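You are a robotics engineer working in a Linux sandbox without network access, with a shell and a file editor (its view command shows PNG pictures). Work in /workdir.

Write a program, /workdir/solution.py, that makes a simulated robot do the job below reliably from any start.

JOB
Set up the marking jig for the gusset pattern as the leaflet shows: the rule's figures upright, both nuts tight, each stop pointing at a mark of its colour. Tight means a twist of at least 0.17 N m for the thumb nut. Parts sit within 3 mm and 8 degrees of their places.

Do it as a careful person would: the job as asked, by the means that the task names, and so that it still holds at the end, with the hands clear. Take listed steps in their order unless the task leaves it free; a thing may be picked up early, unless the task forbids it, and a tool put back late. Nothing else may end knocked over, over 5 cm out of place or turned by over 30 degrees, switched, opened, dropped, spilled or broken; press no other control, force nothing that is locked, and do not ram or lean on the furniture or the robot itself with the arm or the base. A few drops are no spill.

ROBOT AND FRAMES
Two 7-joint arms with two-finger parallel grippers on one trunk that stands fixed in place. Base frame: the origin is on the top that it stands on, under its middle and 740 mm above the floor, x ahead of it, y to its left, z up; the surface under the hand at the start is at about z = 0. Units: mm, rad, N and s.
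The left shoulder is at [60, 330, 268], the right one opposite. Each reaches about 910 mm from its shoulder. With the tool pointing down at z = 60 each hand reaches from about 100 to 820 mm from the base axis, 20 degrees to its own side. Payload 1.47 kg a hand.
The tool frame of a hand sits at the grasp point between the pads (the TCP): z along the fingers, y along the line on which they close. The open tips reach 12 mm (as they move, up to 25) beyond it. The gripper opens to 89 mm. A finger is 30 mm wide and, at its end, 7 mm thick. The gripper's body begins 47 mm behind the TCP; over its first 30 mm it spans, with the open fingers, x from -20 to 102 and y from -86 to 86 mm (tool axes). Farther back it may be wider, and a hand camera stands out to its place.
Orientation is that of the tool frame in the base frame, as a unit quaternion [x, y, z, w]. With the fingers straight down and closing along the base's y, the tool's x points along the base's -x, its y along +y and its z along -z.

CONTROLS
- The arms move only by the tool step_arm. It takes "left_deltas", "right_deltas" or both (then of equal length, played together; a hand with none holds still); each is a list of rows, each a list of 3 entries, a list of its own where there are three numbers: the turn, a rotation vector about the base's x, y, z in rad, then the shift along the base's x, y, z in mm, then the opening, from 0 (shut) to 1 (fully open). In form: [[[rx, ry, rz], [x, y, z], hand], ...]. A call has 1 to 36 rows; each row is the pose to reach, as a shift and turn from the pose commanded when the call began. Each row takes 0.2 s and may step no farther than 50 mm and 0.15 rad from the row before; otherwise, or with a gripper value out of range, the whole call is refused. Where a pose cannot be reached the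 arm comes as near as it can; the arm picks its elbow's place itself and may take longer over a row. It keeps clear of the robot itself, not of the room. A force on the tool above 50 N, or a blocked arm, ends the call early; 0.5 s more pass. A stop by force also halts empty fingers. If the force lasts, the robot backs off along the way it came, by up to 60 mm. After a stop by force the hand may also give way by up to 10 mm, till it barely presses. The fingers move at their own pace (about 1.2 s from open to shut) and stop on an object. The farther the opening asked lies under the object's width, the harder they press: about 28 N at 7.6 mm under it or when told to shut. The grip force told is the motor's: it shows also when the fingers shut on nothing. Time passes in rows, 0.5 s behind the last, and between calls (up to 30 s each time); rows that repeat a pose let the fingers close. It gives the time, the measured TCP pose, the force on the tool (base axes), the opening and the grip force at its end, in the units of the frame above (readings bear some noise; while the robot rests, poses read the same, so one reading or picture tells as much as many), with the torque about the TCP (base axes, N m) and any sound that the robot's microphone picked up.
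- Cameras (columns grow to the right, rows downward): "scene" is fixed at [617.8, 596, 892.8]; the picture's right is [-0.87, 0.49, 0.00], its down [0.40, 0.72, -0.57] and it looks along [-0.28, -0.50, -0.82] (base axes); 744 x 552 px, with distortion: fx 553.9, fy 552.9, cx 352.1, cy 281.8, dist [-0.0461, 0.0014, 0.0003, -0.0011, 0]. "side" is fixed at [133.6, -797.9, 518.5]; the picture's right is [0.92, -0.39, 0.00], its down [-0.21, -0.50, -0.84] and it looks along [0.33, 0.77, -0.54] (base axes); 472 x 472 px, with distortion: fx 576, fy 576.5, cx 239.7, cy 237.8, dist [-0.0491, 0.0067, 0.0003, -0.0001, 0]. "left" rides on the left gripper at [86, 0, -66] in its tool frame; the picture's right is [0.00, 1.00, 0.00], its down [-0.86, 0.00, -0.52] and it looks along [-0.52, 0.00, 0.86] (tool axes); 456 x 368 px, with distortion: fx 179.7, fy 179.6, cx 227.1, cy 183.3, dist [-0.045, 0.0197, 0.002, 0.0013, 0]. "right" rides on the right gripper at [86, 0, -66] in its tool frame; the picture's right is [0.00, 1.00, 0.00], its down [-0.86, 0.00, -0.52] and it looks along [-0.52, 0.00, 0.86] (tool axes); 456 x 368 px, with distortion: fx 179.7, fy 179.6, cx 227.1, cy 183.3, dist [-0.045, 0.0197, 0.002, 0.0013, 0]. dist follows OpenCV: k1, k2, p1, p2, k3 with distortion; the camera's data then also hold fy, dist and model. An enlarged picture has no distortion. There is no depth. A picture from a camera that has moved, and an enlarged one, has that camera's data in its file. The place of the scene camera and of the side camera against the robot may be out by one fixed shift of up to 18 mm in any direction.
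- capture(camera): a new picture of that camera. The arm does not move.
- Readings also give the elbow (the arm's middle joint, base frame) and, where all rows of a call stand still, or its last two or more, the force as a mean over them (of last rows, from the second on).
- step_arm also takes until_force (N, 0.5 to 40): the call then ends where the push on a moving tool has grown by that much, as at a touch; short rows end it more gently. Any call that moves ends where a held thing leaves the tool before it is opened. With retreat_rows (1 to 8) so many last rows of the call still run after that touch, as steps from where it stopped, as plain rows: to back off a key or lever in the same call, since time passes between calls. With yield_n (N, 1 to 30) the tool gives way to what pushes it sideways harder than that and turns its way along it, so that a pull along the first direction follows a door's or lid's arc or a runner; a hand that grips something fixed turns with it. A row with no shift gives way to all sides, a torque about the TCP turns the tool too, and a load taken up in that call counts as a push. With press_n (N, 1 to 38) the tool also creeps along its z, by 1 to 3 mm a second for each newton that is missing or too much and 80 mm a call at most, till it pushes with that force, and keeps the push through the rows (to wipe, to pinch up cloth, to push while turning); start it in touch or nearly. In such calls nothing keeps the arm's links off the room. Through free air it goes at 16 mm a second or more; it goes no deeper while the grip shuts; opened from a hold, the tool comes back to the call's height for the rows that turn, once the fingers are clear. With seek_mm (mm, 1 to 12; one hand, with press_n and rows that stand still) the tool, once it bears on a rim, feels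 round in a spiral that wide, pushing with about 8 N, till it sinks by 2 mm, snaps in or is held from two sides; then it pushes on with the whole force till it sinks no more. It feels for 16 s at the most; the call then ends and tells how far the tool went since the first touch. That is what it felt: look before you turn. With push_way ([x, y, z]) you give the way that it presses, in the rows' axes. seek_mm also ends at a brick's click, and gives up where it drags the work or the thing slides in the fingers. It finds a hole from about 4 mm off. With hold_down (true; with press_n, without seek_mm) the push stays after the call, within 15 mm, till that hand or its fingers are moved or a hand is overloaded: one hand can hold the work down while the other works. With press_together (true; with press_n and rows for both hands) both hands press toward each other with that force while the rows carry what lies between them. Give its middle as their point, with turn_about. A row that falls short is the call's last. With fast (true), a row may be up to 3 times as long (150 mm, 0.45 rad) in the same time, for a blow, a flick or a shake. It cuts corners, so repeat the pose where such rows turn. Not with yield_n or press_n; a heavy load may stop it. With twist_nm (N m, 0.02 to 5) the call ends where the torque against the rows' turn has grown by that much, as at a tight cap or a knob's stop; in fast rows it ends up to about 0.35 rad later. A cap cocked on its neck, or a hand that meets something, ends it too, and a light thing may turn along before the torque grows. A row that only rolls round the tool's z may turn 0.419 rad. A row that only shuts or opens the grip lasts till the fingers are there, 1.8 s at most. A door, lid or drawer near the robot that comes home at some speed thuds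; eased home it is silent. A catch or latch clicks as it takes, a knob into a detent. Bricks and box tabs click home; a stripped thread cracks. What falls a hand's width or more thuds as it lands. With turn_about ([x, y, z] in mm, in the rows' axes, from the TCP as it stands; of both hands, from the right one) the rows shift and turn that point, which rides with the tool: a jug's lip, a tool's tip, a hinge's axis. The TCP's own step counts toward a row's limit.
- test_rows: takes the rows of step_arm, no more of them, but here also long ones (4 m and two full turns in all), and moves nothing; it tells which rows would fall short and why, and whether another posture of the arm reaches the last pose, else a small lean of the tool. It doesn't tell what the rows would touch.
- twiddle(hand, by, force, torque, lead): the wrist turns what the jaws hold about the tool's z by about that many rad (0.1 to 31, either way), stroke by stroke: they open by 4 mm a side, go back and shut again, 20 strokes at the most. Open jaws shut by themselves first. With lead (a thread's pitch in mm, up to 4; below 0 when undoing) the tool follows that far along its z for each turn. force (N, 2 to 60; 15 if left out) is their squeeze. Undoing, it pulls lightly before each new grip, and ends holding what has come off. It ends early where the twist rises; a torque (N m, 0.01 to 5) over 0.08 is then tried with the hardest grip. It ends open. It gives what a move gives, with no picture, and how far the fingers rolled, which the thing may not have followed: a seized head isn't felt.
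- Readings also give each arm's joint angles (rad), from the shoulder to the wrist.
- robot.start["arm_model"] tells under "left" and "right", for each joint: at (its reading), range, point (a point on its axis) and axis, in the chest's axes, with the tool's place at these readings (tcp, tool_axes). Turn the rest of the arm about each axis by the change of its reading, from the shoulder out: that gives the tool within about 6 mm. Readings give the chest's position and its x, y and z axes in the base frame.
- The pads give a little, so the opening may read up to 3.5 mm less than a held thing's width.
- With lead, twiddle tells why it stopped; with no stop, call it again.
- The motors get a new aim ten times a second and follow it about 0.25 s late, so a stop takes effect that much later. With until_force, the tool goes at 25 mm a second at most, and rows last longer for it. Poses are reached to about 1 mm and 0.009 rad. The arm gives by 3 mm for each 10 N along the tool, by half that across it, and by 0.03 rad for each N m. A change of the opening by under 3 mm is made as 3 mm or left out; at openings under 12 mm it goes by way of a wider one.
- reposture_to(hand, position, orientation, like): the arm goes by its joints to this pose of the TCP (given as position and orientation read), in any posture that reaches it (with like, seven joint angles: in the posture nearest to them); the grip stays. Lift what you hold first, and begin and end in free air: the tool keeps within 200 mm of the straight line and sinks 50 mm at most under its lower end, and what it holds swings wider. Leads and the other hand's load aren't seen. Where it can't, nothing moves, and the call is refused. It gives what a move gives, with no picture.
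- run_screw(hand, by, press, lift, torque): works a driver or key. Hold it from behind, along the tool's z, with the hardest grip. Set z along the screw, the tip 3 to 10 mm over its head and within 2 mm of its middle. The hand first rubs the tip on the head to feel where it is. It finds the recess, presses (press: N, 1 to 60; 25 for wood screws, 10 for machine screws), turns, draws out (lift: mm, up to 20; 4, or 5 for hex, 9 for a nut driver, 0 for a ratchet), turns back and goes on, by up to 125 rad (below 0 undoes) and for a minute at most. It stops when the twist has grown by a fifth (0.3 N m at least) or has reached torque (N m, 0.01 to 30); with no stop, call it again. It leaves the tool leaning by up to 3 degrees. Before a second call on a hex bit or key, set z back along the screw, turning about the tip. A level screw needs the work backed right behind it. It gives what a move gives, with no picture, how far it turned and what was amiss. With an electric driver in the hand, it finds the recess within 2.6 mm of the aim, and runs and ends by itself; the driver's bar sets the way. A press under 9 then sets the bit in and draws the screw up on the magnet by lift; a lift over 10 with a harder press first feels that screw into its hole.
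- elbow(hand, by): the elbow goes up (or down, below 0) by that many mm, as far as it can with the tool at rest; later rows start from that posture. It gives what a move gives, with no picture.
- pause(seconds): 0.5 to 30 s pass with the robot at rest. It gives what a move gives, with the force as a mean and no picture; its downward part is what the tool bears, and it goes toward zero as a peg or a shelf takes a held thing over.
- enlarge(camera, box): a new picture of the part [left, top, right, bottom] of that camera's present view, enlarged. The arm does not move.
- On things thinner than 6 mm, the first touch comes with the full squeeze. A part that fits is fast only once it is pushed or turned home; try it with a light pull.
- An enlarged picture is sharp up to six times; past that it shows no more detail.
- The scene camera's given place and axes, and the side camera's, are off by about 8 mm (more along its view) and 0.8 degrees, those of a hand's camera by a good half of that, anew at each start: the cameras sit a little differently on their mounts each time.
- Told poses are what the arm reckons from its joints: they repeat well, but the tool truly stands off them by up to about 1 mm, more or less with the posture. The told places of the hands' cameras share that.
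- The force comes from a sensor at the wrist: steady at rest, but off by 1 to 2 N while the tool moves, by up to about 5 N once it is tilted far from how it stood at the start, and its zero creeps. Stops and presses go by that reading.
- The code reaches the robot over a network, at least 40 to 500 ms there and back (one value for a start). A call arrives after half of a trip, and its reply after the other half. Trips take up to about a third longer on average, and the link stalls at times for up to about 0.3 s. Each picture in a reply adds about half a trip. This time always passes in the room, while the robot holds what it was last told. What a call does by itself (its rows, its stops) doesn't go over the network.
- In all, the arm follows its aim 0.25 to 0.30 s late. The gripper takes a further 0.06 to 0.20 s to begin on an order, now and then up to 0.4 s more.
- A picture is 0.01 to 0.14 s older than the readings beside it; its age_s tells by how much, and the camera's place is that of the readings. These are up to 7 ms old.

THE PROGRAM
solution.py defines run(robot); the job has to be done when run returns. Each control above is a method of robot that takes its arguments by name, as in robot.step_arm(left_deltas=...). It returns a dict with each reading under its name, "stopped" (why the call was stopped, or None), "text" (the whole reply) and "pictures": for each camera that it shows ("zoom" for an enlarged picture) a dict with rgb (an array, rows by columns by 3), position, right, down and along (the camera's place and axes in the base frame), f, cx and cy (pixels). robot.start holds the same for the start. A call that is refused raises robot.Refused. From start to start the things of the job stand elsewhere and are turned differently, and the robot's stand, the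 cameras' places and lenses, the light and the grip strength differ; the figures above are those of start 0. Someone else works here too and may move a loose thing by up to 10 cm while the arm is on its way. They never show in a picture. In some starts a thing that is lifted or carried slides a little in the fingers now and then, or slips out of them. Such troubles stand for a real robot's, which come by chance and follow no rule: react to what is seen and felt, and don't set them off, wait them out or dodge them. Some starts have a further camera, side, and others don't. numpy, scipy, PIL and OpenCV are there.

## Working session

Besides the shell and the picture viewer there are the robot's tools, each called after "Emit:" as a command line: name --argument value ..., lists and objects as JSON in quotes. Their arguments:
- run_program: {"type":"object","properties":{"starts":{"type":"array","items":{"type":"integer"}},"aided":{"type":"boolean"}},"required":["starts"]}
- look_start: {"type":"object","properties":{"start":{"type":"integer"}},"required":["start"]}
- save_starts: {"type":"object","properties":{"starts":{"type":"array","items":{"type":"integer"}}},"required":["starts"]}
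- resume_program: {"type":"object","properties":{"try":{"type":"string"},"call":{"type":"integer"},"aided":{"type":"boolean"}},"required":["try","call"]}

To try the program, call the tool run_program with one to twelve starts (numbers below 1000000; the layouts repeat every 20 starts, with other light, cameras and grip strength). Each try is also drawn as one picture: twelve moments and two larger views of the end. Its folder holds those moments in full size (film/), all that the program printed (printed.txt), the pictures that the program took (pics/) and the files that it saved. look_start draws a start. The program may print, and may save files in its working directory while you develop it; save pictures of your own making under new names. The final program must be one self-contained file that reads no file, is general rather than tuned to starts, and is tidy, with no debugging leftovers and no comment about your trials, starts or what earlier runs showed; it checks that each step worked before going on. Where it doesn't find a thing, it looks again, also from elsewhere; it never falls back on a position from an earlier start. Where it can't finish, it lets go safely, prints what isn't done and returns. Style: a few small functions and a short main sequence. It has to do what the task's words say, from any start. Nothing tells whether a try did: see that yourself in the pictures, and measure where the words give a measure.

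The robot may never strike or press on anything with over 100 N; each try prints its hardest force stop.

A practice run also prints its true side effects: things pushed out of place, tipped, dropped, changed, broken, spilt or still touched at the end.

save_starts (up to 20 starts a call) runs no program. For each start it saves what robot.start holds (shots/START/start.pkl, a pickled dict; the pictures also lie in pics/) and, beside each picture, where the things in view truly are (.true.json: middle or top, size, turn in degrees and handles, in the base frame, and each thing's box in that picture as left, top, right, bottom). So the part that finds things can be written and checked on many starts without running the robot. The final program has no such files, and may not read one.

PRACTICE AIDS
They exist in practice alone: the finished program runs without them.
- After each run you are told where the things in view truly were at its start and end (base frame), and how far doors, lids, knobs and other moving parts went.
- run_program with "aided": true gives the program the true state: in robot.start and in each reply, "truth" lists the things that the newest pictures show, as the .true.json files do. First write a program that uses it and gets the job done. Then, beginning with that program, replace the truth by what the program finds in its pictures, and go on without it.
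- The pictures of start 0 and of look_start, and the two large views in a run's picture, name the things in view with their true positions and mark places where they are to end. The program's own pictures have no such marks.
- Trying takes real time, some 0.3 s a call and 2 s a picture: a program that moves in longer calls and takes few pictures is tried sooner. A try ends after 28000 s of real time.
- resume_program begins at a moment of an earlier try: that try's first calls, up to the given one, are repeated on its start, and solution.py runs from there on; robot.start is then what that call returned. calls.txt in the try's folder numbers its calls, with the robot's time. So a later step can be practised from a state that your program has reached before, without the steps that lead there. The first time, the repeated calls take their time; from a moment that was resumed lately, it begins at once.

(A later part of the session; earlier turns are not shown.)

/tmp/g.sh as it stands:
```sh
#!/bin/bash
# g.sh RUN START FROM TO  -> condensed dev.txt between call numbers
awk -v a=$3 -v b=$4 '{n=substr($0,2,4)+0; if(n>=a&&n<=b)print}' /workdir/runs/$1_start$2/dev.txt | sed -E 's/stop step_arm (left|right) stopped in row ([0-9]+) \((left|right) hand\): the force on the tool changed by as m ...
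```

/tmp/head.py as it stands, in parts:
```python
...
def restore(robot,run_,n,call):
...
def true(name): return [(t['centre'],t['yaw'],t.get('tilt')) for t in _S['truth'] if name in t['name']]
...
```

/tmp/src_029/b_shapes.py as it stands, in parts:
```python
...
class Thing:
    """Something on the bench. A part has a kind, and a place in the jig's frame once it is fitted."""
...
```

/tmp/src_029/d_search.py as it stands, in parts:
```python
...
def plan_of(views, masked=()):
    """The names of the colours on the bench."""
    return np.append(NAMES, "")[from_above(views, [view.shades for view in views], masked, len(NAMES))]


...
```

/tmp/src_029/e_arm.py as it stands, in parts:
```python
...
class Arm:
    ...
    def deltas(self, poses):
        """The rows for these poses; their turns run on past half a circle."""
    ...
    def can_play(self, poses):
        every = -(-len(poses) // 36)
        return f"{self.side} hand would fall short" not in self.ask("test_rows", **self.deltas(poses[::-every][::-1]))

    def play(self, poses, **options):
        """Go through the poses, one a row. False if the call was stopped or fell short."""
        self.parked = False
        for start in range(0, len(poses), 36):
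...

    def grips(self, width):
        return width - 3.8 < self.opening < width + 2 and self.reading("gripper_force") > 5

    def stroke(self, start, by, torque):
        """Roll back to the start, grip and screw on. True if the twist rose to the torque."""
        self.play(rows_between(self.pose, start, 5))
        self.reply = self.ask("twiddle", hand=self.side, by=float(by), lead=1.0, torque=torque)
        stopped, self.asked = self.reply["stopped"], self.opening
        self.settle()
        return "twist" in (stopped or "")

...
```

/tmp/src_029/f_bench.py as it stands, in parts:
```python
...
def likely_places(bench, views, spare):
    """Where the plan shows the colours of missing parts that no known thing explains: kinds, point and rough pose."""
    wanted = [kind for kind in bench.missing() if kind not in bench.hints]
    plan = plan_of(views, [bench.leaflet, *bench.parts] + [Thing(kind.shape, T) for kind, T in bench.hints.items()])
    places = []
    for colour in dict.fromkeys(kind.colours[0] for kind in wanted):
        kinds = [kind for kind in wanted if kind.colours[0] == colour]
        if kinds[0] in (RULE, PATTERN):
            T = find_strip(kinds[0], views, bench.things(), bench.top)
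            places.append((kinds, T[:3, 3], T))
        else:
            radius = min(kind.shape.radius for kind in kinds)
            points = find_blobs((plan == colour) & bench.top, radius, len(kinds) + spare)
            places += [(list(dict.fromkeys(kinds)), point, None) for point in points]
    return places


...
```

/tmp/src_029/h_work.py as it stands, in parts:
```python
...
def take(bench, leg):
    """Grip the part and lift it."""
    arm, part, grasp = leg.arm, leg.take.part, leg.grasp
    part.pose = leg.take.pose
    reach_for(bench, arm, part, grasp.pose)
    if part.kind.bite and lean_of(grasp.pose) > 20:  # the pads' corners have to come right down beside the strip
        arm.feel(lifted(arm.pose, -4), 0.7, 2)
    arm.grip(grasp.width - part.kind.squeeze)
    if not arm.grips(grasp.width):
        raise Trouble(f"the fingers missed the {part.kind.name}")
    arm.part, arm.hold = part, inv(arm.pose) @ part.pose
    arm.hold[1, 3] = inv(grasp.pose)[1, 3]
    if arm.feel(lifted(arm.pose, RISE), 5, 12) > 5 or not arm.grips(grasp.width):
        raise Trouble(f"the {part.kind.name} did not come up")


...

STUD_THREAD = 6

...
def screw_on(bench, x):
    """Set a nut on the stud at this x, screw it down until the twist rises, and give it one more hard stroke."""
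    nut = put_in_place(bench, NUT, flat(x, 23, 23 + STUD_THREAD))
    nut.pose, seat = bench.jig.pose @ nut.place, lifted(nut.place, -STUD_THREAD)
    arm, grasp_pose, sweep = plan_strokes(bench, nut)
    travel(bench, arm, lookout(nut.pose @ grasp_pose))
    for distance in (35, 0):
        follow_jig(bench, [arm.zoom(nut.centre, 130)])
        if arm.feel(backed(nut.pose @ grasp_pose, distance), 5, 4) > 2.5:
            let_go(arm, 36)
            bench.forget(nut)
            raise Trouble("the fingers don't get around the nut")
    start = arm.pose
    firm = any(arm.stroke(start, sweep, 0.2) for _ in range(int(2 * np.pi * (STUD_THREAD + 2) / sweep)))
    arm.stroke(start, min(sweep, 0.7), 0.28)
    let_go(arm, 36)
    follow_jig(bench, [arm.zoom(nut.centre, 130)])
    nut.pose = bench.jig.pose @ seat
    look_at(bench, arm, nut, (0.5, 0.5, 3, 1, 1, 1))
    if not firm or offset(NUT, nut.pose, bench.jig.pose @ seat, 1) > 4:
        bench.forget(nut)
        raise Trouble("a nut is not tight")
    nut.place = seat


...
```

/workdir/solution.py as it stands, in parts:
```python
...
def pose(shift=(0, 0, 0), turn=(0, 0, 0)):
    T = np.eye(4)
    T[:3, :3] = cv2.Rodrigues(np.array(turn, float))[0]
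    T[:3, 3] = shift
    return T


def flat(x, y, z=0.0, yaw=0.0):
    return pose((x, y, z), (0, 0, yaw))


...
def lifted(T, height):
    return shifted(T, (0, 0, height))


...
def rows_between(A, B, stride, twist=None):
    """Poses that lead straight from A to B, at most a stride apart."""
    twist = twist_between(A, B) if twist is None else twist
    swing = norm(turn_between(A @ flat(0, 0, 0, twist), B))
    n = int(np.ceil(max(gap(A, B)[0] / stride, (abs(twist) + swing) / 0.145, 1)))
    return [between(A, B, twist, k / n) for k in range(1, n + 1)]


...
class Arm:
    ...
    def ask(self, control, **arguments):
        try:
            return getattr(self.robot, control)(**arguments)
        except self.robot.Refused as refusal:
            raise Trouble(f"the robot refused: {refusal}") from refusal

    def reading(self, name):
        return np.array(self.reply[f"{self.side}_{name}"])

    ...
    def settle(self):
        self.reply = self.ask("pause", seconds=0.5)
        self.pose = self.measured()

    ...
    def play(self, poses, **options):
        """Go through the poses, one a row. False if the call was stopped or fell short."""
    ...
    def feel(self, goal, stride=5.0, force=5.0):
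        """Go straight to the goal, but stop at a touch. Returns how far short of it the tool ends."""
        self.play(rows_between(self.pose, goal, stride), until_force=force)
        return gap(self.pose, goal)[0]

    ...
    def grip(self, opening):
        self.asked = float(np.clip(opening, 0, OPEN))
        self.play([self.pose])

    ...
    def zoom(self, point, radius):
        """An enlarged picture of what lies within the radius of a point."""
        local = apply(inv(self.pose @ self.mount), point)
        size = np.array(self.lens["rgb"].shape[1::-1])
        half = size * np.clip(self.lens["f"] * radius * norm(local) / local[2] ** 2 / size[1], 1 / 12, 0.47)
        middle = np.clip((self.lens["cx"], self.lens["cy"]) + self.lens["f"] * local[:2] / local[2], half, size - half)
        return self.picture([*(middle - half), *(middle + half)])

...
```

```bash
cd /workdir; /tmp/g.sh 029 93 0 3000 200 | grep "TROUBLE\|LEG\|PLACED\|PUSH\|HOME\|REFUSED\|searched" | cut -c1-200; grep -B3 -A8 "REFUSED test\|REFUSED step" runs/029_start82/dev.txt | cut -c1-220
```

```text
[128 184] searched; missing [] leaflet [461.6 180. 0. ] yaw4.5 up0.0 trays ['[222.9 516.8 0. ] yaw1.5 up0.0', '[2.685e+02 -1.567e+02 1.000e-01] yaw3.1 up0.0']
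[136 230] LEG rule left from [223.3 498.3 20.6] yaw1.6 up0.0 w30.0/41 gc10.0 lean40>40 str 0.1 0.1 tight 0.3 0.0 SEAT [323.4 169.7 20. ] yaw-90.0 up0.0 0.3s
[170 289] searched; missing [] leaflet [461.6 180. 0. ] yaw4.5 up0.0 trays ['[222.9 516.8 0. ] yaw1.5 up0.0', '[2.685e+02 -1.567e+02 1.000e-01] yaw3.1 up0.0']
[170 289] PLACED rule off 0.8
[172 289] LEG nut left from [353. 442. 12.8] yaw-72.5 up0.0 w24.0/35 gc-0.0 lean0>0 str 0.3 0.8 tight 0.3 0.0 SEAT [323.6 337.6 29. ] yaw104.9 up0.1 0.9s
[193 332] PLACED nut off 0.3
[258 602] LEG nut left from [295. 440.4 12.8] yaw-72.6 up0.0 w24.0/35 gc-0.0 lean0>0 str 0.9 0.0 tight 0.3 0.0 SEAT [322.8 1.7 29.2] yaw44.9 up0.1 0.5s
[279 641] PLACED nut off 0.6
[362 926] LEG fence left from [205.2 437.9 20.7] yaw-88.4 up0.0 w21.5/32 gc1.2 lean20>20 str 0.8 0.5 tight 0.3 0.0 SEAT [260.6 335. 19.4] yaw-90.1 up0.0 1.7s
[383 960] PLACED fence off 1.0
[385 960] LEG pattern left from [220. 576.4 20.9] yaw1.5 up0.7 w58.0/69 gc0.0 lean1>0 str 0.5 0.8 tight 0.3 0.4 SEAT [276.5 169.9 19.9] yaw-90.0 up0.0 0.2s
[415 1012] searched; missing [] leaflet [461.6 180. 0. ] yaw4.5 up0.0 trays ['[222.9 516.8 0. ] yaw1.5 up0.0', '[2.685e+02 -1.567e+02 1.000e-01] yaw3.1 up0.0']
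[415 1012] PLACED pattern off 0.8
[427 1033] LEG red stop right from [425. -226.2 23.4] yaw-51.7 up0.0 w15.6/27 gc0.4 lean0>0 str 0.1 0.3 tight 0.3 0.0 SEAT [352.5 296.5 19.9] yaw-90.1 up0.1 2.1s
[458 1086] PLACED red stop off 0.3
[460 1086] LEG red stop right from [408.1 -136.7 19.3] yaw173.2 up0.0 w19.5/30 gc0.4 lean0>0 str 0.0 0.0 tight 0.3 0.0 SEAT [351.8 221. 20.5] yaw-90.0 up0.1 0.7s
[482 1123] PLACED red stop off 0.3
[490 1139] LEG red stop left from [340.4 -137.6 17.1] yaw98.6 up90.0 w15.6/27 gc1.7 lean40>50 str 0.1 0.7 tight 2.1 1.8 REST [426.3 23.9 12. ] yaw-30.0 up0.0 3.7s
[513 1184] LEG red stop left from [426.4 23.4 12. ] yaw-30.1 up0.3 w19.5/30 gc0.4 lean0>0 str 0.0 0.0 tight 0.3 0.0 SEAT [352.1 144.8 20.5] yaw-90.0 up0.0 0.7s
[534 1221] PLACED red stop off 0.5
[542 1236] LEG yellow stop right from [397.6 -51.2 18.5] yaw-62.6 up0.0 w19.5/30 gc0.5 lean0>0 str 0.1 0.1 tight 0.3 0.0 SEAT [352.6 271.6 19.7] yaw-90.2 up0.1 1.9s
[563 1273] PLACED yellow stop off 0.5
[571 1286] LEG yellow stop left from [307.2 -179.5 20.9] yaw-86.8 up0.0 w15.6/27 gc0.4 lean0>0 str 0.1 0.1 tight 0.3 0.0 SEAT [352. 94.1 20.6] yaw-90.1 up0.1 0.6s
[599 1329] PLACED yellow stop off 0.5
[601 1329] LEG blue stop left from [383.5 -175.3 20.9] yaw-87.3 up0.0 w19.5/30 gc0.5 lean0>0 str 0.0 0.1 tight 0.3 0.0 SEAT [352.2 169.8 20.1] yaw-90.1 up0.1 1.5s
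[628 1370] PLACED blue stop off 0.7
[630 1370] LEG blue stop left from [338.9 -75.2 14.7] yaw-43.8 up90.0 w28.5/40 gc2.1 lean0>0 str 0.0 0.0 tight 1.1 0.0 REST [420.1 24.5 7.8] yaw0.0 up90.0 28.6s
[651 1431] LEG blue stop left from [420.9 24.2 7.6] yaw-117.1 up90.4 w31.8/43 gc1.0 lean1>0 str 0.0 0.0 tight 0.3 0.0 REST [478.4 502. 7.8] yaw30.0 up90.0 4.6s
[676 1474] LEG blue stop left from [478.8 502.2 7.7] yaw-29.2 up89.9 w19.5/30 gc0.7 lean0>0 str 0.0 0.0 tight 0.4 0.0 REST [460.1 604.5 7.8] yaw0.0 up90.0 1.9s
[702 1515] LEG blue stop left from [462.1 604.2 7.3] yaw-9.0 up89.6 w31.8/43 gc1.0 lean0>0 str 0.0 0.0 tight 0.3 0.0 REST [460.1 464.5 7.8] yaw0.0 up90.0 2.1s
[725 1552] LEG blue stop left from [460. 465.1 7.7] yaw-33.9 up89.7 w19.5/30 gc0.7 lean0>0 str 0.0 0.0 tight 0.4 0.0 REST [460.1 564.5 7.8] yaw0.0 up90.0 1.2s
[746 1587] LEG blue stop left from [460.9 565.1 7.7] yaw-145.9 up90.5 w31.8/43 gc1.0 lean1>0 str 0.0 0.0 tight 0.3 0.0 REST [440.1 444.5 7.8] yaw0.0 up90.0 4.2s
[767 1625] LEG blue stop left from [440.8 445.2 7.7] yaw-105.1 up90.1 w31.8/43 gc1.0 lean0>0 str 0.0 0.0 tight 0.3 0.0 REST [460.1 544.5 7.8] yaw0.0 up90.0 1.9s
[790 1660] LEG blue stop left from [461.2 546.1 7.5] yaw-75.9 up90.0 w19.5/30 gc0.7 lean0>0 str 0.0 0.0 tight 0.4 0.0 REST [440.1 624.5 7.8] yaw0.0 up90.0 3.6s
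[809 1698] TROUBLE in put_in_place the blue stop could not be fitted
[866 1778] searched; missing [] leaflet [461.6 180. 0. ] yaw4.5 up0.0 trays ['[222.8 517. -0. ] yaw1.5 up0.0', '[2.683e+02 -1.568e+02 1.000e-01] yaw3.1 up0.0']
[868 1778] LEG blue stop left from [441.3 624.2 8.3] yaw172.1 up90.0 w19.5/30 gc0.7 lean0>0 str 0.0 0.0 tight 0.4 0.0 REST [460.1 484.5 7.8] yaw0.0 up90.0 2.4s
[894 1825] LEG blue stop left from [461.9 485.1 7.4] yaw-46.2 up89.6 w31.8/43 gc1.0 lean1>0 str 0.0 0.0 tight 0.3 0.0 REST [460.1 584.5 7.8] yaw0.0 up90.0 2.1s
[915 1861] LEG blue stop left from [460.6 586.2 7.6] yaw-120.8 up90.1 w19.5/30 gc0.7 lean0>0 str 0.0 0.0 tight 0.6 0.0 REST [460.1 464.5 7.8] yaw0.0 up90.0 2.6s
[936 1898] LEG blue stop left from [460.8 464.4 7.5] yaw-54.5 up89.7 w19.5/30 gc0.7 lean1>0 str 0.0 0.0 tight 0.5 0.0 REST [460.1 564.5 7.8] yaw0.0 up90.0 1.4s
[961 1934] LEG blue stop left from [462. 564.2 7.3] yaw-68.2 up89.8 w31.8/43 gc1.0 lean1>0 str 0.0 0.0 tight 0.3 0.0 REST [440.1 444.5 7.8] yaw0.0 up90.0 4.0s
[984 1973] LEG blue stop left from [440.4 445.8 7.5] yaw-41.0 up89.7 w31.8/43 gc1.0 lean0>0 str 0.0 0.0 tight 0.3 0.0 REST [460.1 544.5 7.8] yaw0.0 up90.0 1.6s
[1005 2007] LEG blue stop left from [460.1 545.2 7.7] yaw-68.8 up89.9 w19.5/30 gc0.7 lean0>0 str 0.0 0.0 tight 0.4 0.0 REST [440.1 624.5 7.8] yaw0.0 up90.0 2.8s
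[1028 2045] LEG blue stop left from [442.2 624.1 7.3] yaw-53.7 up89.7 w31.8/43 gc1.0 lean0>0 str 0.0 0.0 tight 0.3 0.0 REST [460.1 484.5 7.8] yaw0.0 up90.0 2.6s
[1047 2081] TROUBLE in put_in_place the blue stop could not be fitted
[1138 2218] searched; missing [] leaflet [461.6 180. 0. ] yaw4.5 up0.0 trays ['[222.8 517.1 -0. ] yaw1.5 up0.0', '[268.3 -156.5 0.4] yaw3.2 up0.1']
[1146 2244] LEG blue stop left from [460.4 484.8 7.8] yaw67.7 up90.0 w19.5/30 gc0.7 lean0>0 str 0.1 0.1 tight 0.4 0.0 REST [460.1 584.5 7.8] yaw0.0 up90.0 1.7s
[1167 2277] LEG blue stop left from [461.6 584. 7.5] yaw-138.3 up90.5 w31.8/43 gc1.0 lean1>0 str 0.0 0.0 tight 0.3 0.0 REST [460.1 464.5 7.8] yaw0.0 up90.0 2.7s
[1188 2313] LEG blue stop left from [460.4 465. 7.7] yaw-70.5 up89.9 w19.5/30 gc0.7 lean0>0 str 0.0 0.0 tight 0.4 0.0 REST [460.1 564.5 7.8] yaw0.0 up90.0 1.2s
[1214 2353] LEG blue stop left from [461.6 564.8 7.5] yaw14.7 up89.8 w19.5/30 gc0.7 lean0>0 str 0.0 0.0 tight 0.4 0.0 REST [438.1 438.9 7.8] yaw60.0 up90.0 3.4s
[1237 2391] LEG blue stop left from [438.7 440.4 7.4] yaw-71.7 up91.0 w19.5/30 gc1.6 lean41>50 str 0.0 0.5 tight 1.7 0.0 REST [487.9 542.3 12. ] yaw-60.0 up0.0 5.0s
[1258 2431] LEG blue stop left from [487.3 544.1 11.8] yaw-59.4 up0.4 w15.6/27 gc0.4 lean0>0 str 0.0 0.0 tight 0.3 0.0 SEAT [351.9 42.4 20. ] yaw-90.1 up0.0 0.5s
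[1279 2469] PLACED blue stop off 0.7
[1281 2469] LEG try square left from [155.6 -127.5 7.3] yaw-87.0 up0.0 w13.2/24 gc0.1 lean0>0 str 0.0 0.3 tight 0.3 0.0 SEAT [279.9 132. 21.9] yaw-90.1 up0.0 0.8s
[1306 2506] PLACED try square off 1.9
[1314 2526] LEG weight right from [239.4 -107.2 6.9] yaw-122.6 up0.0 w19.2/30 gc-0.0 lean10>10 str 0.2 0.1 tight 0.3 0.0 SEAT [273.3 255.3 21.7] yaw149.9 up0.1 6.6s
[1335 2562] PLACED weight off 1.4
[1343 2576] LEG weight left from [226.8 -190.6 7. ] yaw-178.4 up0.0 w19.2/30 gc-0.0 lean0>0 str 0.1 0.1 tight 0.3 0.0 SEAT [272.6 62.5 22.6] yaw75.0 up0.0 2.2s
[1365 2614] PLACED weight off 0.4
[1439 2691] NO LEG pencil 16.1s
[1439 2691] TROUBLE in plan_push no grasp reaches the pencil
[1475 2744] searched; missing [] leaflet [461.6 180. 0. ] yaw4.5 up0.0 trays ['[2.239e+02 5.159e+02 -1.000e-01] yaw1.7 up0.1', '[268.8 -156.7 0.3] yaw3.1 up0.1']
[1547 2819] NO LEG pencil 16.0s
[1547 2819] TROUBLE in plan_push no grasp reaches the pencil
[1583 2876] searched; missing [] leaflet [461.6 180. 0. ] yaw4.5 up0.0 trays ['[2.233e+02 5.175e+02 -1.000e-01] yaw1.6 up0.1', '[268.4 -155.8 0.3] yaw3.0 up0.1']
[1657 2950] NO LEG pencil 15.2s
[1657 2950] TROUBLE in plan_push no grasp reaches the pencil
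[1693 3002] searched; missing [] leaflet [461.6 180. 0. ] yaw4.5 up0.0 trays ['[2.231e+02 5.146e+02 -1.000e-01] yaw1.5 up0.1', '[268.2 -156.6 -0.3] yaw2.9 up0.1']
[1767 3093] NO LEG pencil 18.2s
[1767 3093] TROUBLE in plan_push no grasp reaches the pencil
[ 315    643]    test right 29 row 16, 17, 18, 21, 22, 23, 24, 25, 26, 27, 28, 29 (row 16: the arm would meet the other arm; short by 29.0 mm and 0.14 rad; anoth
[ 316    643]    test right 35 row 22, 23, 24, 27, 28, 29, 30, 31, 32, 33, 34, 35 (row 22: the arm would meet the other arm; short by 19.0 mm and 0.035 rad; anot
[ 317    643]    test right 29 row 16, 17, 18, 21, 22, 23, 24, 25, 26, 27, 28, 29 (row 16: the arm would meet the other arm; short by 19.0 mm and 0.052 rad; anot
[ 318    643] REFUSED test_rows -7.070350697631441 is not a number from -6.98132 to 6.98132
[ 318    643] TROUBLE in plan_strokes the robot refused: -7.070350697631441 is not a number from -6.98132 to 6.98132
[ 330    658]    elbow left q[-0.3 -0.5 -0.5  2.3 -0.2  1.3  0.2] [-35.9 325.  549.9]
[ 336    662]    jig d[0. 0. 0.] a0.00
[ 336    662] RESURVEY [3.322e+02 1.491e+02 2.000e-01] yaw154.8 up0.1 ['[356.2 484.3   0. ] yaw-9.7 up0.0', '[ 3.410e+02 -2.377e+02  2.000e-01] yaw8.6 up0.1']
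[ 354    680]    jig d[0. 0. 0.] a0.00
[ 354    680]    locate pattern at [366. 542.  22.] m0.88 [362.9 542.5  21.5] yaw-8.8 up0.0 3.0s | err [-1.1  0.5  0.5] tyaw -9.0 ttilt 0
[ 354    680]    locate pencil at [234. 425.  61.] m0.83 [234.  422.7   5.5] yaw-20.7 up0.0 0.9s | err [ 0.   0.7 -1.5] tyaw -99.0 ttilt 0
[ 354    680]    locate fence at [270. 392.  20.] m0.79 [276.9 397.5  20.5] yaw-100.1 up83.5 10.9s | err [-0.4  0.7 -0.1] tyaw 81.0 ttilt 84
```

```bash
cd /workdir; cat > /tmp/x.py <<'E'
def experiment(robot):
    b=restore(robot,'029',84,334)
    arm=b.arms[0]; start=arm.pose
    def show(tag,r): print(tag, r.get('stopped'), r.get('fingers rolled'), r['left_moment'], r['left_width'], r['left_gripper_force'], r['time_s'], [(t['yaw'],t['centre'][2]) for t in _S['truth'] if 'nut' in t['name']])
    def pic(): arm.zoom(arm.pose[:3,3]-20*Z,40); print('   nut',true('nut'))
    for k in range(3):
        arm.play(rows_between(arm.pose,start,5))
        r=arm.ask("twiddle",hand='left',by=2.62,lead=1.0,torque=0.2); arm.reply=r; arm.asked=arm.opening
        show('twiddle',r); print(r['text'][-900:] if k==1 else ''); arm.settle(); pic()
    arm.play(rows_between(arm.pose,start,5))
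    for w in (21.5,20,16,12,6,0):
        arm.grip(w); show(f'grip{w}',arm.reply); arm.settle(); show('  settled',arm.reply)
    for k in range(8):
        arm.play([arm.pose@flat(0,0,0,0.04)]); show('roll',arm.reply)
    arm.settle(); show('  settled',arm.reply)
    arm.grip(32); pic()
    arm.play(rows_between(arm.pose,start,5))
    for f in (30,60):
        arm.play(rows_between(arm.pose,start,5))
        r=arm.ask("twiddle",hand='left',by=0.7,lead=1.0,torque=0.2,force=f); arm.reply=r; arm.asked=arm.opening
        show('twiddle f',r); arm.settle(); pic()
    arm.grip(36); arm.feel(lifted(arm.pose,60))
    arm.grip(0); show('shut',arm.reply); arm.settle(); show('shut',arm.reply)
    o=b.arms[1]; o.grip(0); o.settle(); print(o.reading('gripper_force'))
E
cat /tmp/head.py /tmp/x.py > solution.py
```

```text
(no output)
```

Emit:
resume_program --try "029_start84" --call 334 --aided true

```text
start 84: the program ran to its end; ended at 981 s after 53 calls; force stops 0; side effects: none; picture: runs/030_start84/film.png
truly, at the start (base frame, mm): marking jig middle [316.0, 20.0, 18.0], turned -96.0 degrees; gusset pattern middle [332.0, 435.0, 22.0], turned 5.0 degrees; inch rule middle [339.0, 357.0, 23.0], turned 5.0 degrees; end fence middle [267.0, 291.0, 18.0], turned 172.0 degrees; short pencil middle [235.0, 287.0, 61.0], turned -85.0 degrees; try square middle [220.0, -309.0, 17.0], turned -146.0 degrees; brass weight middle [275.0, -422.0, 25.0], turned 52.0 degrees; brass weight middle [378.0, -401.0, 25.0], turned -107.0 degrees; red notch stop middle [323.0, -305.0, 23.0], turned -102.0 degrees; yellow notch stop middle [445.0, -234.0, 25.0], turned -81.0 degrees; red notch stop middle [442.0, -443.0, 16.0], turned 73.0 degrees; blue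 notch stop middle [370.0, -246.0, 25.0], turned -81.0 degrees; red notch stop middle [486.0, -297.0, 23.0], turned -80.0 degrees; yellow notch stop middle [443.0, -359.0, 23.0], turned 143.0 degrees; blue notch stop middle [547.0, -367.0, 16.0], turned 139.0 degrees; thumb nut middle [414.0, 304.0, 20.0], turned -85.0 degrees
truly, at the end (base frame, mm): marking jig middle [316.0, 20.0, 18.0], turned -96.0 degrees; gusset pattern middle [332.0, 435.0, 22.0], turned 5.0 degrees; inch rule middle [339.0, 18.0, 22.0], turned -95.0 degrees; end fence middle [267.0, 291.0, 18.0], turned 171.0 degrees; short pencil middle [235.0, 287.0, 61.0], turned -85.0 degrees; try square middle [220.0, -309.0, 17.0], turned -146.0 degrees; brass weight middle [275.0, -422.0, 25.0], turned 52.0 degrees; brass weight middle [378.0, -401.0, 25.0], turned -107.0 degrees; red notch stop middle [323.0, -305.0, 23.0], turned -102.0 degrees; yellow notch stop middle [445.0, -234.0, 25.0], turned -81.0 degrees; red notch stop middle [442.0, -443.0, 16.0], turned 73.0 degrees; blue notch stop middle [370.0, -246.0, 25.0], turned -81.0 degrees; red notch stop middle [486.0, -297.0, 23.0], turned -80.0 degrees; yellow notch stop middle [443.0, -359.0, 23.0], turned 143.0 degrees; blue notch stop middle [547.0, -367.0, 16.0], turned 139.0 degrees; thumb nut middle [355.0, 185.0, 30.0], turned 48.0 degrees
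 -1.606]
left_elbow: [46.1, 245.0, 552.9]
right_position: [290.1, -599.9, 280.2]
right_orientation: [0.907, -0.422, 0.0, 0.0]
right_contact_force: [-0.4, 0.3, -0.2]
right_mean force: [-0.37, 0.26, -0.19]
right_moment: [-0.04, -0.09, -0.01]
right_width: 88.8
right_gripper_force: 0.1
right_joint angles: [0.36, -0.801, -0.899, 2.253, -0.6, 1.478, 0.572]
right_elbow: [-100.8, -434.1, 494.9]
chest position: [0.0, 0.1, 268.1]
chest axes: [[1.0, 0.0, 0.0], [0.0, 1.0, 0.0], [0.0, 0.0, 1.0]]
fingers rolled: 2.618
strokes: 2
   nut [([355.0, 185.0, 30.0], 49.0, 0)]
twiddle None 2.618 [-0.06, 0.02, -0.01] 36.8 0.1 907.3 [(48.0, 30.0)]

   nut [([355.0, 185.0, 30.0], 48.0, 0)]
grip21.5 None None [-0.03, 0.09, 0.01] 23.9 4.2 914.6 [(48.0, 30.0)]
  settled None None [-0.02, 0.07, 0.01] 23.9 3.6 916.0 [(48.0, 30.0)]
grip20 None None [-0.07, 0.05, 0.02] 23.7 20.6 917.6 [(48.0, 30.0)]
  settled None None [-0.08, 0.02, 0.03] 23.7 20.4 919.1 [(48.0, 30.0)]
grip16 None None [0.02, 0.12, 0.04] 23.7 21.1 920.3 [(48.0, 30.0)]
  settled None None [-0.03, 0.03, 0.04] 23.7 20.8 921.8 [(48.0, 30.0)]
grip12 None None [-0.04, 0.09, 0.02] 23.7 20.6 923.0 [(48.0, 30.0)]
  settled None None [0.02, 0.09, 0.08] 23.7 20.8 924.4 [(48.0, 30.0)]
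grip6 None None [-0.08, 0.04, 0.12] 23.7 20.3 925.7 [(48.0, 30.0)]
  settled None None [0.03, 0.09, 0.03] 23.7 20.8 927.2 [(48.0, 30.0)]
grip0 None None [-0.08, 0.05, 0.09] 23.7 20.6 928.5 [(48.0, 30.0)]
  settled None None [-0.06, 0.08, 0.07] 23.7 21.1 930.0 [(48.0, 30.0)]
roll None None [-0.07, 0.07, 0.14] 23.9 20.7 931.3 [(48.0, 30.0)]
roll None None [-0.09, 0.03, 0.0] 23.9 20.6 932.7 [(48.0, 30.0)]
roll None None [-0.04, 0.08, 0.11] 23.9 20.6 933.9 [(48.0, 30.0)]
roll None None [-0.05, 0.06, 0.09] 23.9 20.6 935.2 [(48.0, 30.0)]
roll None None [0.01, 0.12, 0.06] 23.9 21.2 936.4 [(48.0, 30.0)]
roll None None [-0.02, 0.12, 0.03] 23.7 20.2 937.7 [(48.0, 30.0)]
roll None None [-0.02, 0.1, 0.02] 23.7 20.0 938.9 [(48.0, 30.0)]
roll None None [-0.01, 0.1, 0.08] 23.7 19.4 940.2 [(48.0, 30.0)]
  settled None None [-0.03, 0.09, 0.08] 23.7 20.8 941.6 [(48.0, 30.0)]
   nut [([355.0, 185.0, 30.0], 48.0, 0)]
twiddle f None 0.698 [-0.05, 0.03, -0.01] 36.0 0.1 954.7 [(48.0, 30.0)]
   nut [([355.0, 185.0, 30.0], 48.0, 0)]
twiddle f None 0.698 [-0.05, 0.04, -0.01] 36.0 0.0 967.0 [(48.0, 30.0)]
   nut [([355.0, 185.0, 30.0], 48.0, 0)]
shut None None [-0.08, 0.03, -0.01] 0.0 17.5 975.6 [(48.0, 30.0)]
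shut None None [-0.06, 0.05, 0.0] 0.0 17.9 977.0 [(48.0, 30.0)]
16.3
```

```bash
cd /workdir; head -c 2500 runs/030_start84/printed.txt; ls runs | tail -30 | tr '\n' ' '
```

```text
twiddle the twist at the wrist rose to the torque asked for 1.309 [-0.08, 0.01, 0.0] 36.0 0.1 864.4 [(49.0, 30.0)]

   nut [([355.0, 185.0, 30.0], 49.0, 0)]
twiddle None 2.618 [-0.08, 0.02, 0.0] 36.0 0.0 879.2 [(49.0, 30.0)]
time_s: 879.2
left_position: [356.1, 185.8, 50.5]
left_orientation: [-0.671, 0.741, 0.002, 0.0]
left_contact_force: [0.2, 0.2, 0.1]
left_mean force: [-0.7, 0.51, 0.52]
left_moment: [-0.08, 0.02, 0.0]
left_width: 36.0
left_gripper_force: 0.0
left_joint angles: [2.363, 0.284, -1.82, 2.723, 0.536, 0.56, -1.606]
left_elbow: [46.1, 245.0, 552.9]
right_position: [290.1, -599.9, 280.2]
right_orientation: [0.907, -0.422, 0.0, 0.0]
right_contact_force: [-0.4, 0.3, -0.2]
right_mean force: [-0.37, 0.26, -0.19]
right_moment: [-0.04, -0.09, -0.01]
right_width: 88.8
right_gripper_force: 0.1
right_joint angles: [0.36, -0.801, -0.899, 2.253, -0.6, 1.478, 0.572]
right_elbow: [-100.8, -434.1, 494.9]
chest position: [0.0, 0.1, 268.1]
chest axes: [[1.0, 0.0, 0.0], [0.0, 1.0, 0.0], [0.0, 0.0, 1.0]]
fingers rolled: 2.618
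strokes: 2
   nut [([355.0, 185.0, 30.0], 49.0, 0)]
twiddle None 2.618 [-0.06, 0.02, -0.01] 36.8 0.1 907.3 [(48.0, 30.0)]

   nut [([355.0, 185.0, 30.0], 48.0, 0)]
grip21.5 None None [-0.03, 0.09, 0.01] 23.9 4.2 914.6 [(48.0, 30.0)]
  settled None None [-0.02, 0.07, 0.01] 23.9 3.6 916.0 [(48.0, 30.0)]
grip20 None None [-0.07, 0.05, 0.02] 23.7 20.6 917.6 [(48.0, 30.0)]
  settled None None [-0.08, 0.02, 0.03] 23.7 20.4 919.1 [(48.0, 30.0)]
grip16 None None [0.02, 0.12, 0.04] 23.7 21.1 920.3 [(48.0, 30.0)]
  settled None None [-0.03, 0.03, 0.04] 23.7 20.8 921.8 [(48.0, 30.0)]
grip12 None None [-0.04, 0.09, 0.02] 23.7 20.6 923.0 [(48.0, 30.0)]
  settled None None [0.02, 0.09, 0.08] 23.7 20.8 924.4 [(48.0, 30.0)]
grip6 None None [-0.08, 0.04, 0.12] 23.7 20.3 925.7 [(48.0, 30.0)]
  settled None None [0.03, 0.09, 0.03] 23.7 20.8 927.2 [(48.0, 30.0)]
grip0 None None [-0.08, 0.05, 0.09] 23.7 20.6 928.5 [(48.0, 30.0)]
  settled None None [-0.06, 0.08, 0.07] 23.7 21.1 930.0 [(48.0, 30.0)]
roll None None [-0.07, 0.07, 0.14] 23.9 20.7 931.3 [(48.0, 30.0)]
roll None None [-0.09, 0.03, 0.0] 23.9 20.6 932.7 [(48.0, 30.0)]
roll None None [-0.04, 0.08, 0.11] 23.9 20.6 933.9 [(48.0, 30.0)]
roll None None [-0.05, 0.06, 0.09] 23.9 20.6 935.2 [(48.0, 30.0)]
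roll None None [0.01, 0.12, 0.06] 23.9 21.2 936.4 [(48.0, 30.0)]
roll None None [-0.02, 0.12, 0.03] 23.7 20.2 937.7 [(48.0, 30.0)]
roll None None [-0.02, 0.1, 0.02] 23.7 20.0 938.9 [(48.0, 30.0)]
026_start53 026_start54 026_start55 026_start59 027_start60 027_start62 027_start63 027_start65 027_start66 027_start67 027_start68 027_start71 027_start72 027_start75 027_start77 027_start78 028_start60 029_start80 029_start81 029_start82 029_start83 029_start84 029_start87 029_start89 029_start90 029_start91 029_start93 029_start94 029_start95 030_start84 
```

```bash
cd /workdir
python - <<'E'
import sys; sys.path.insert(0,'/tmp'); from sub import sub
sub('e_arm.py','''    def grips(self, width):''','''    def clamp(self, opening):
        """Shut to this opening, and a little more if the fingers then press only weakly."""
        self.grip(opening)
        if self.reading("gripper_force") < 10:
            self.grip(opening - 3)

    def grips(self, width):''')
sub('h_work.py','arm.grip(grasp.width - part.kind.squeeze)','arm.clamp(grasp.width - part.kind.squeeze)')
sub('h_work.py','STUD_THREAD = 6','STUD_THREAD, TIGHT = 6, 0.17')
sub('h_work.py','arm.stroke(start, sweep, 0.2)','arm.stroke(start, sweep, TIGHT)')
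sub('e_arm.py','''        every = -(-len(poses) // 36)
        return f"{self.side} hand would fall short" not in self.ask("test_rows", **self.deltas(poses[::-every][::-1]))
''','''        every = -(-len(poses) // 36)
        with contextlib.suppress(Trouble):
            verdict = self.ask("test_rows", **self.deltas(poses[::-every][::-1]))
            return f"{self.side} hand would fall short" not in verdict
        return False
''')
sub('f_bench.py','''    plan = plan_of(views, [bench.leaflet, *bench.parts] + [Thing(kind.shape, T) for kind, T in bench.hints.items()])
''','''    known = [part for part in bench.parts if part.place is None or not part.kind.bite]  # parts may lie on fitted strips
    plan = plan_of(views, [bench.leaflet, *known] + [Thing(kind.shape, T) for kind, T in bench.hints.items()])
''')
E
cat /tmp/pl.py; grep -n "hints" src/[a-h]*.py
```

```text
# offline planner on a logged state:  exec, then b=state(run,n,call)
import sys,time,pickle,glob,os
exec("".join(open(f).read() for f in sorted(glob.glob('/workdir/src/[a-y]*.py'))))
KK={k.name:k for k in KINDS}
def mockplay(arm,poses,**o):
    arm.parked=False
    q=arm.chain.solve(poses[-1])
    if q is None: print('   !!',arm.side,poses[-1][:3,3].round()); q=arm.reading('joint angles')
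    r=dict(arm.reply); r[arm.side+'_joint angles']=q; r[arm.side+'_width']=arm.asked; arm.reply=r; arm.pose=poses[-1]
    arm.rows=getattr(arm,'rows',0)+len(poses)
    return True
def mockre(arm,T,j):
    arm.pose=T
    r=dict(arm.reply); r[arm.side+'_joint angles']=np.array(j); arm.reply=r
Arm.raise_elbow=lambda s:(mockre(s,s.pose,s.chain.solve(s.pose)),setattr(s,"parked",False)); Arm.reposture=mockre; Arm.play=mockplay; Arm.can_play=lambda s,p:all(s.chain.solve(T) is not None for T in p[-3:])
_L={}
def LOG(run,n):
    if (run,n) not in _L: _L[run,n]=pickle.load(open(f'/workdir/runs/{run}_start{n}/log.pkl','rb'))
    return _L[run,n]
def state(run,n,call):
    L=LOG(run,n)
    class R: start=L[0][1]; Refused=Exception
    st=[e for e in L if e[0]=='state' and e[1]<=call][-1]
    b=Bench(R); s=st[2][run>"025":]; b.top=st[3]
    b.jig=Thing(JIG,s[2][1]); b.set_leaflet(s[3][1]); b.trays=[Thing(LEFT_TRAY,s[4][1]),Thing(RIGHT_TRAY,s[5][1])]
    b.parts=[Thing(KK[k].shape,T,KK[k],pl) for k,T,pl in s[6:]]
    return b
def P(T): return f"{T[:3, 3].round(1)} yaw{np.degrees(yaw_of(T)):.0f} up{np.degrees(np.arccos(T[2, 2].clip(-1, 1))):.0f}"
def L_(leg):
    g=leg.grasp
    return f"{leg.take.part.kind.name} {leg.arm.side} from {P(leg.take.pose)} w{g.width:.1f}/{g.opening:.0f} gc{g.cost:.1f} lean{lean_of(leg.take.pose @ g.pose):.0f}>{lean_of(leg.give.pose @ g.pose):.0f} str {leg.take.strain(leg.arm):.1f} {leg.give.strain(leg.arm):.1f} tight {leg.take.tightness(g):.1f} {leg.give.tightness(g):.1f} "+("SEAT " if leg.give.place is not None else "REST ")+P(leg.give.pose)
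src/f_bench.py:12:        self.hints, self.setbacks = {}, []
src/f_bench.py:36:        self.hints[part.kind] = part.pose
src/f_bench.py:244:    bench.hints = {kind: bench.trays[0].pose @ pose(racks[kind]) for kind in bench.missing() if kind in racks}
src/f_bench.py:250:    wanted = [kind for kind in bench.missing() if kind not in bench.hints]
src/f_bench.py:252:    plan = plan_of(views, [bench.leaflet, *known] + [Thing(kind.shape, T) for kind, T in bench.hints.items()])
src/f_bench.py:306:        places = [([kind], apply(T, kind.shape.centre), T) for kind, T in bench.hints.items()]
src/f_bench.py:309:        bench.hints = {}
src/h_work.py:187:        if bench.hints or not bench.loose(kind):
```

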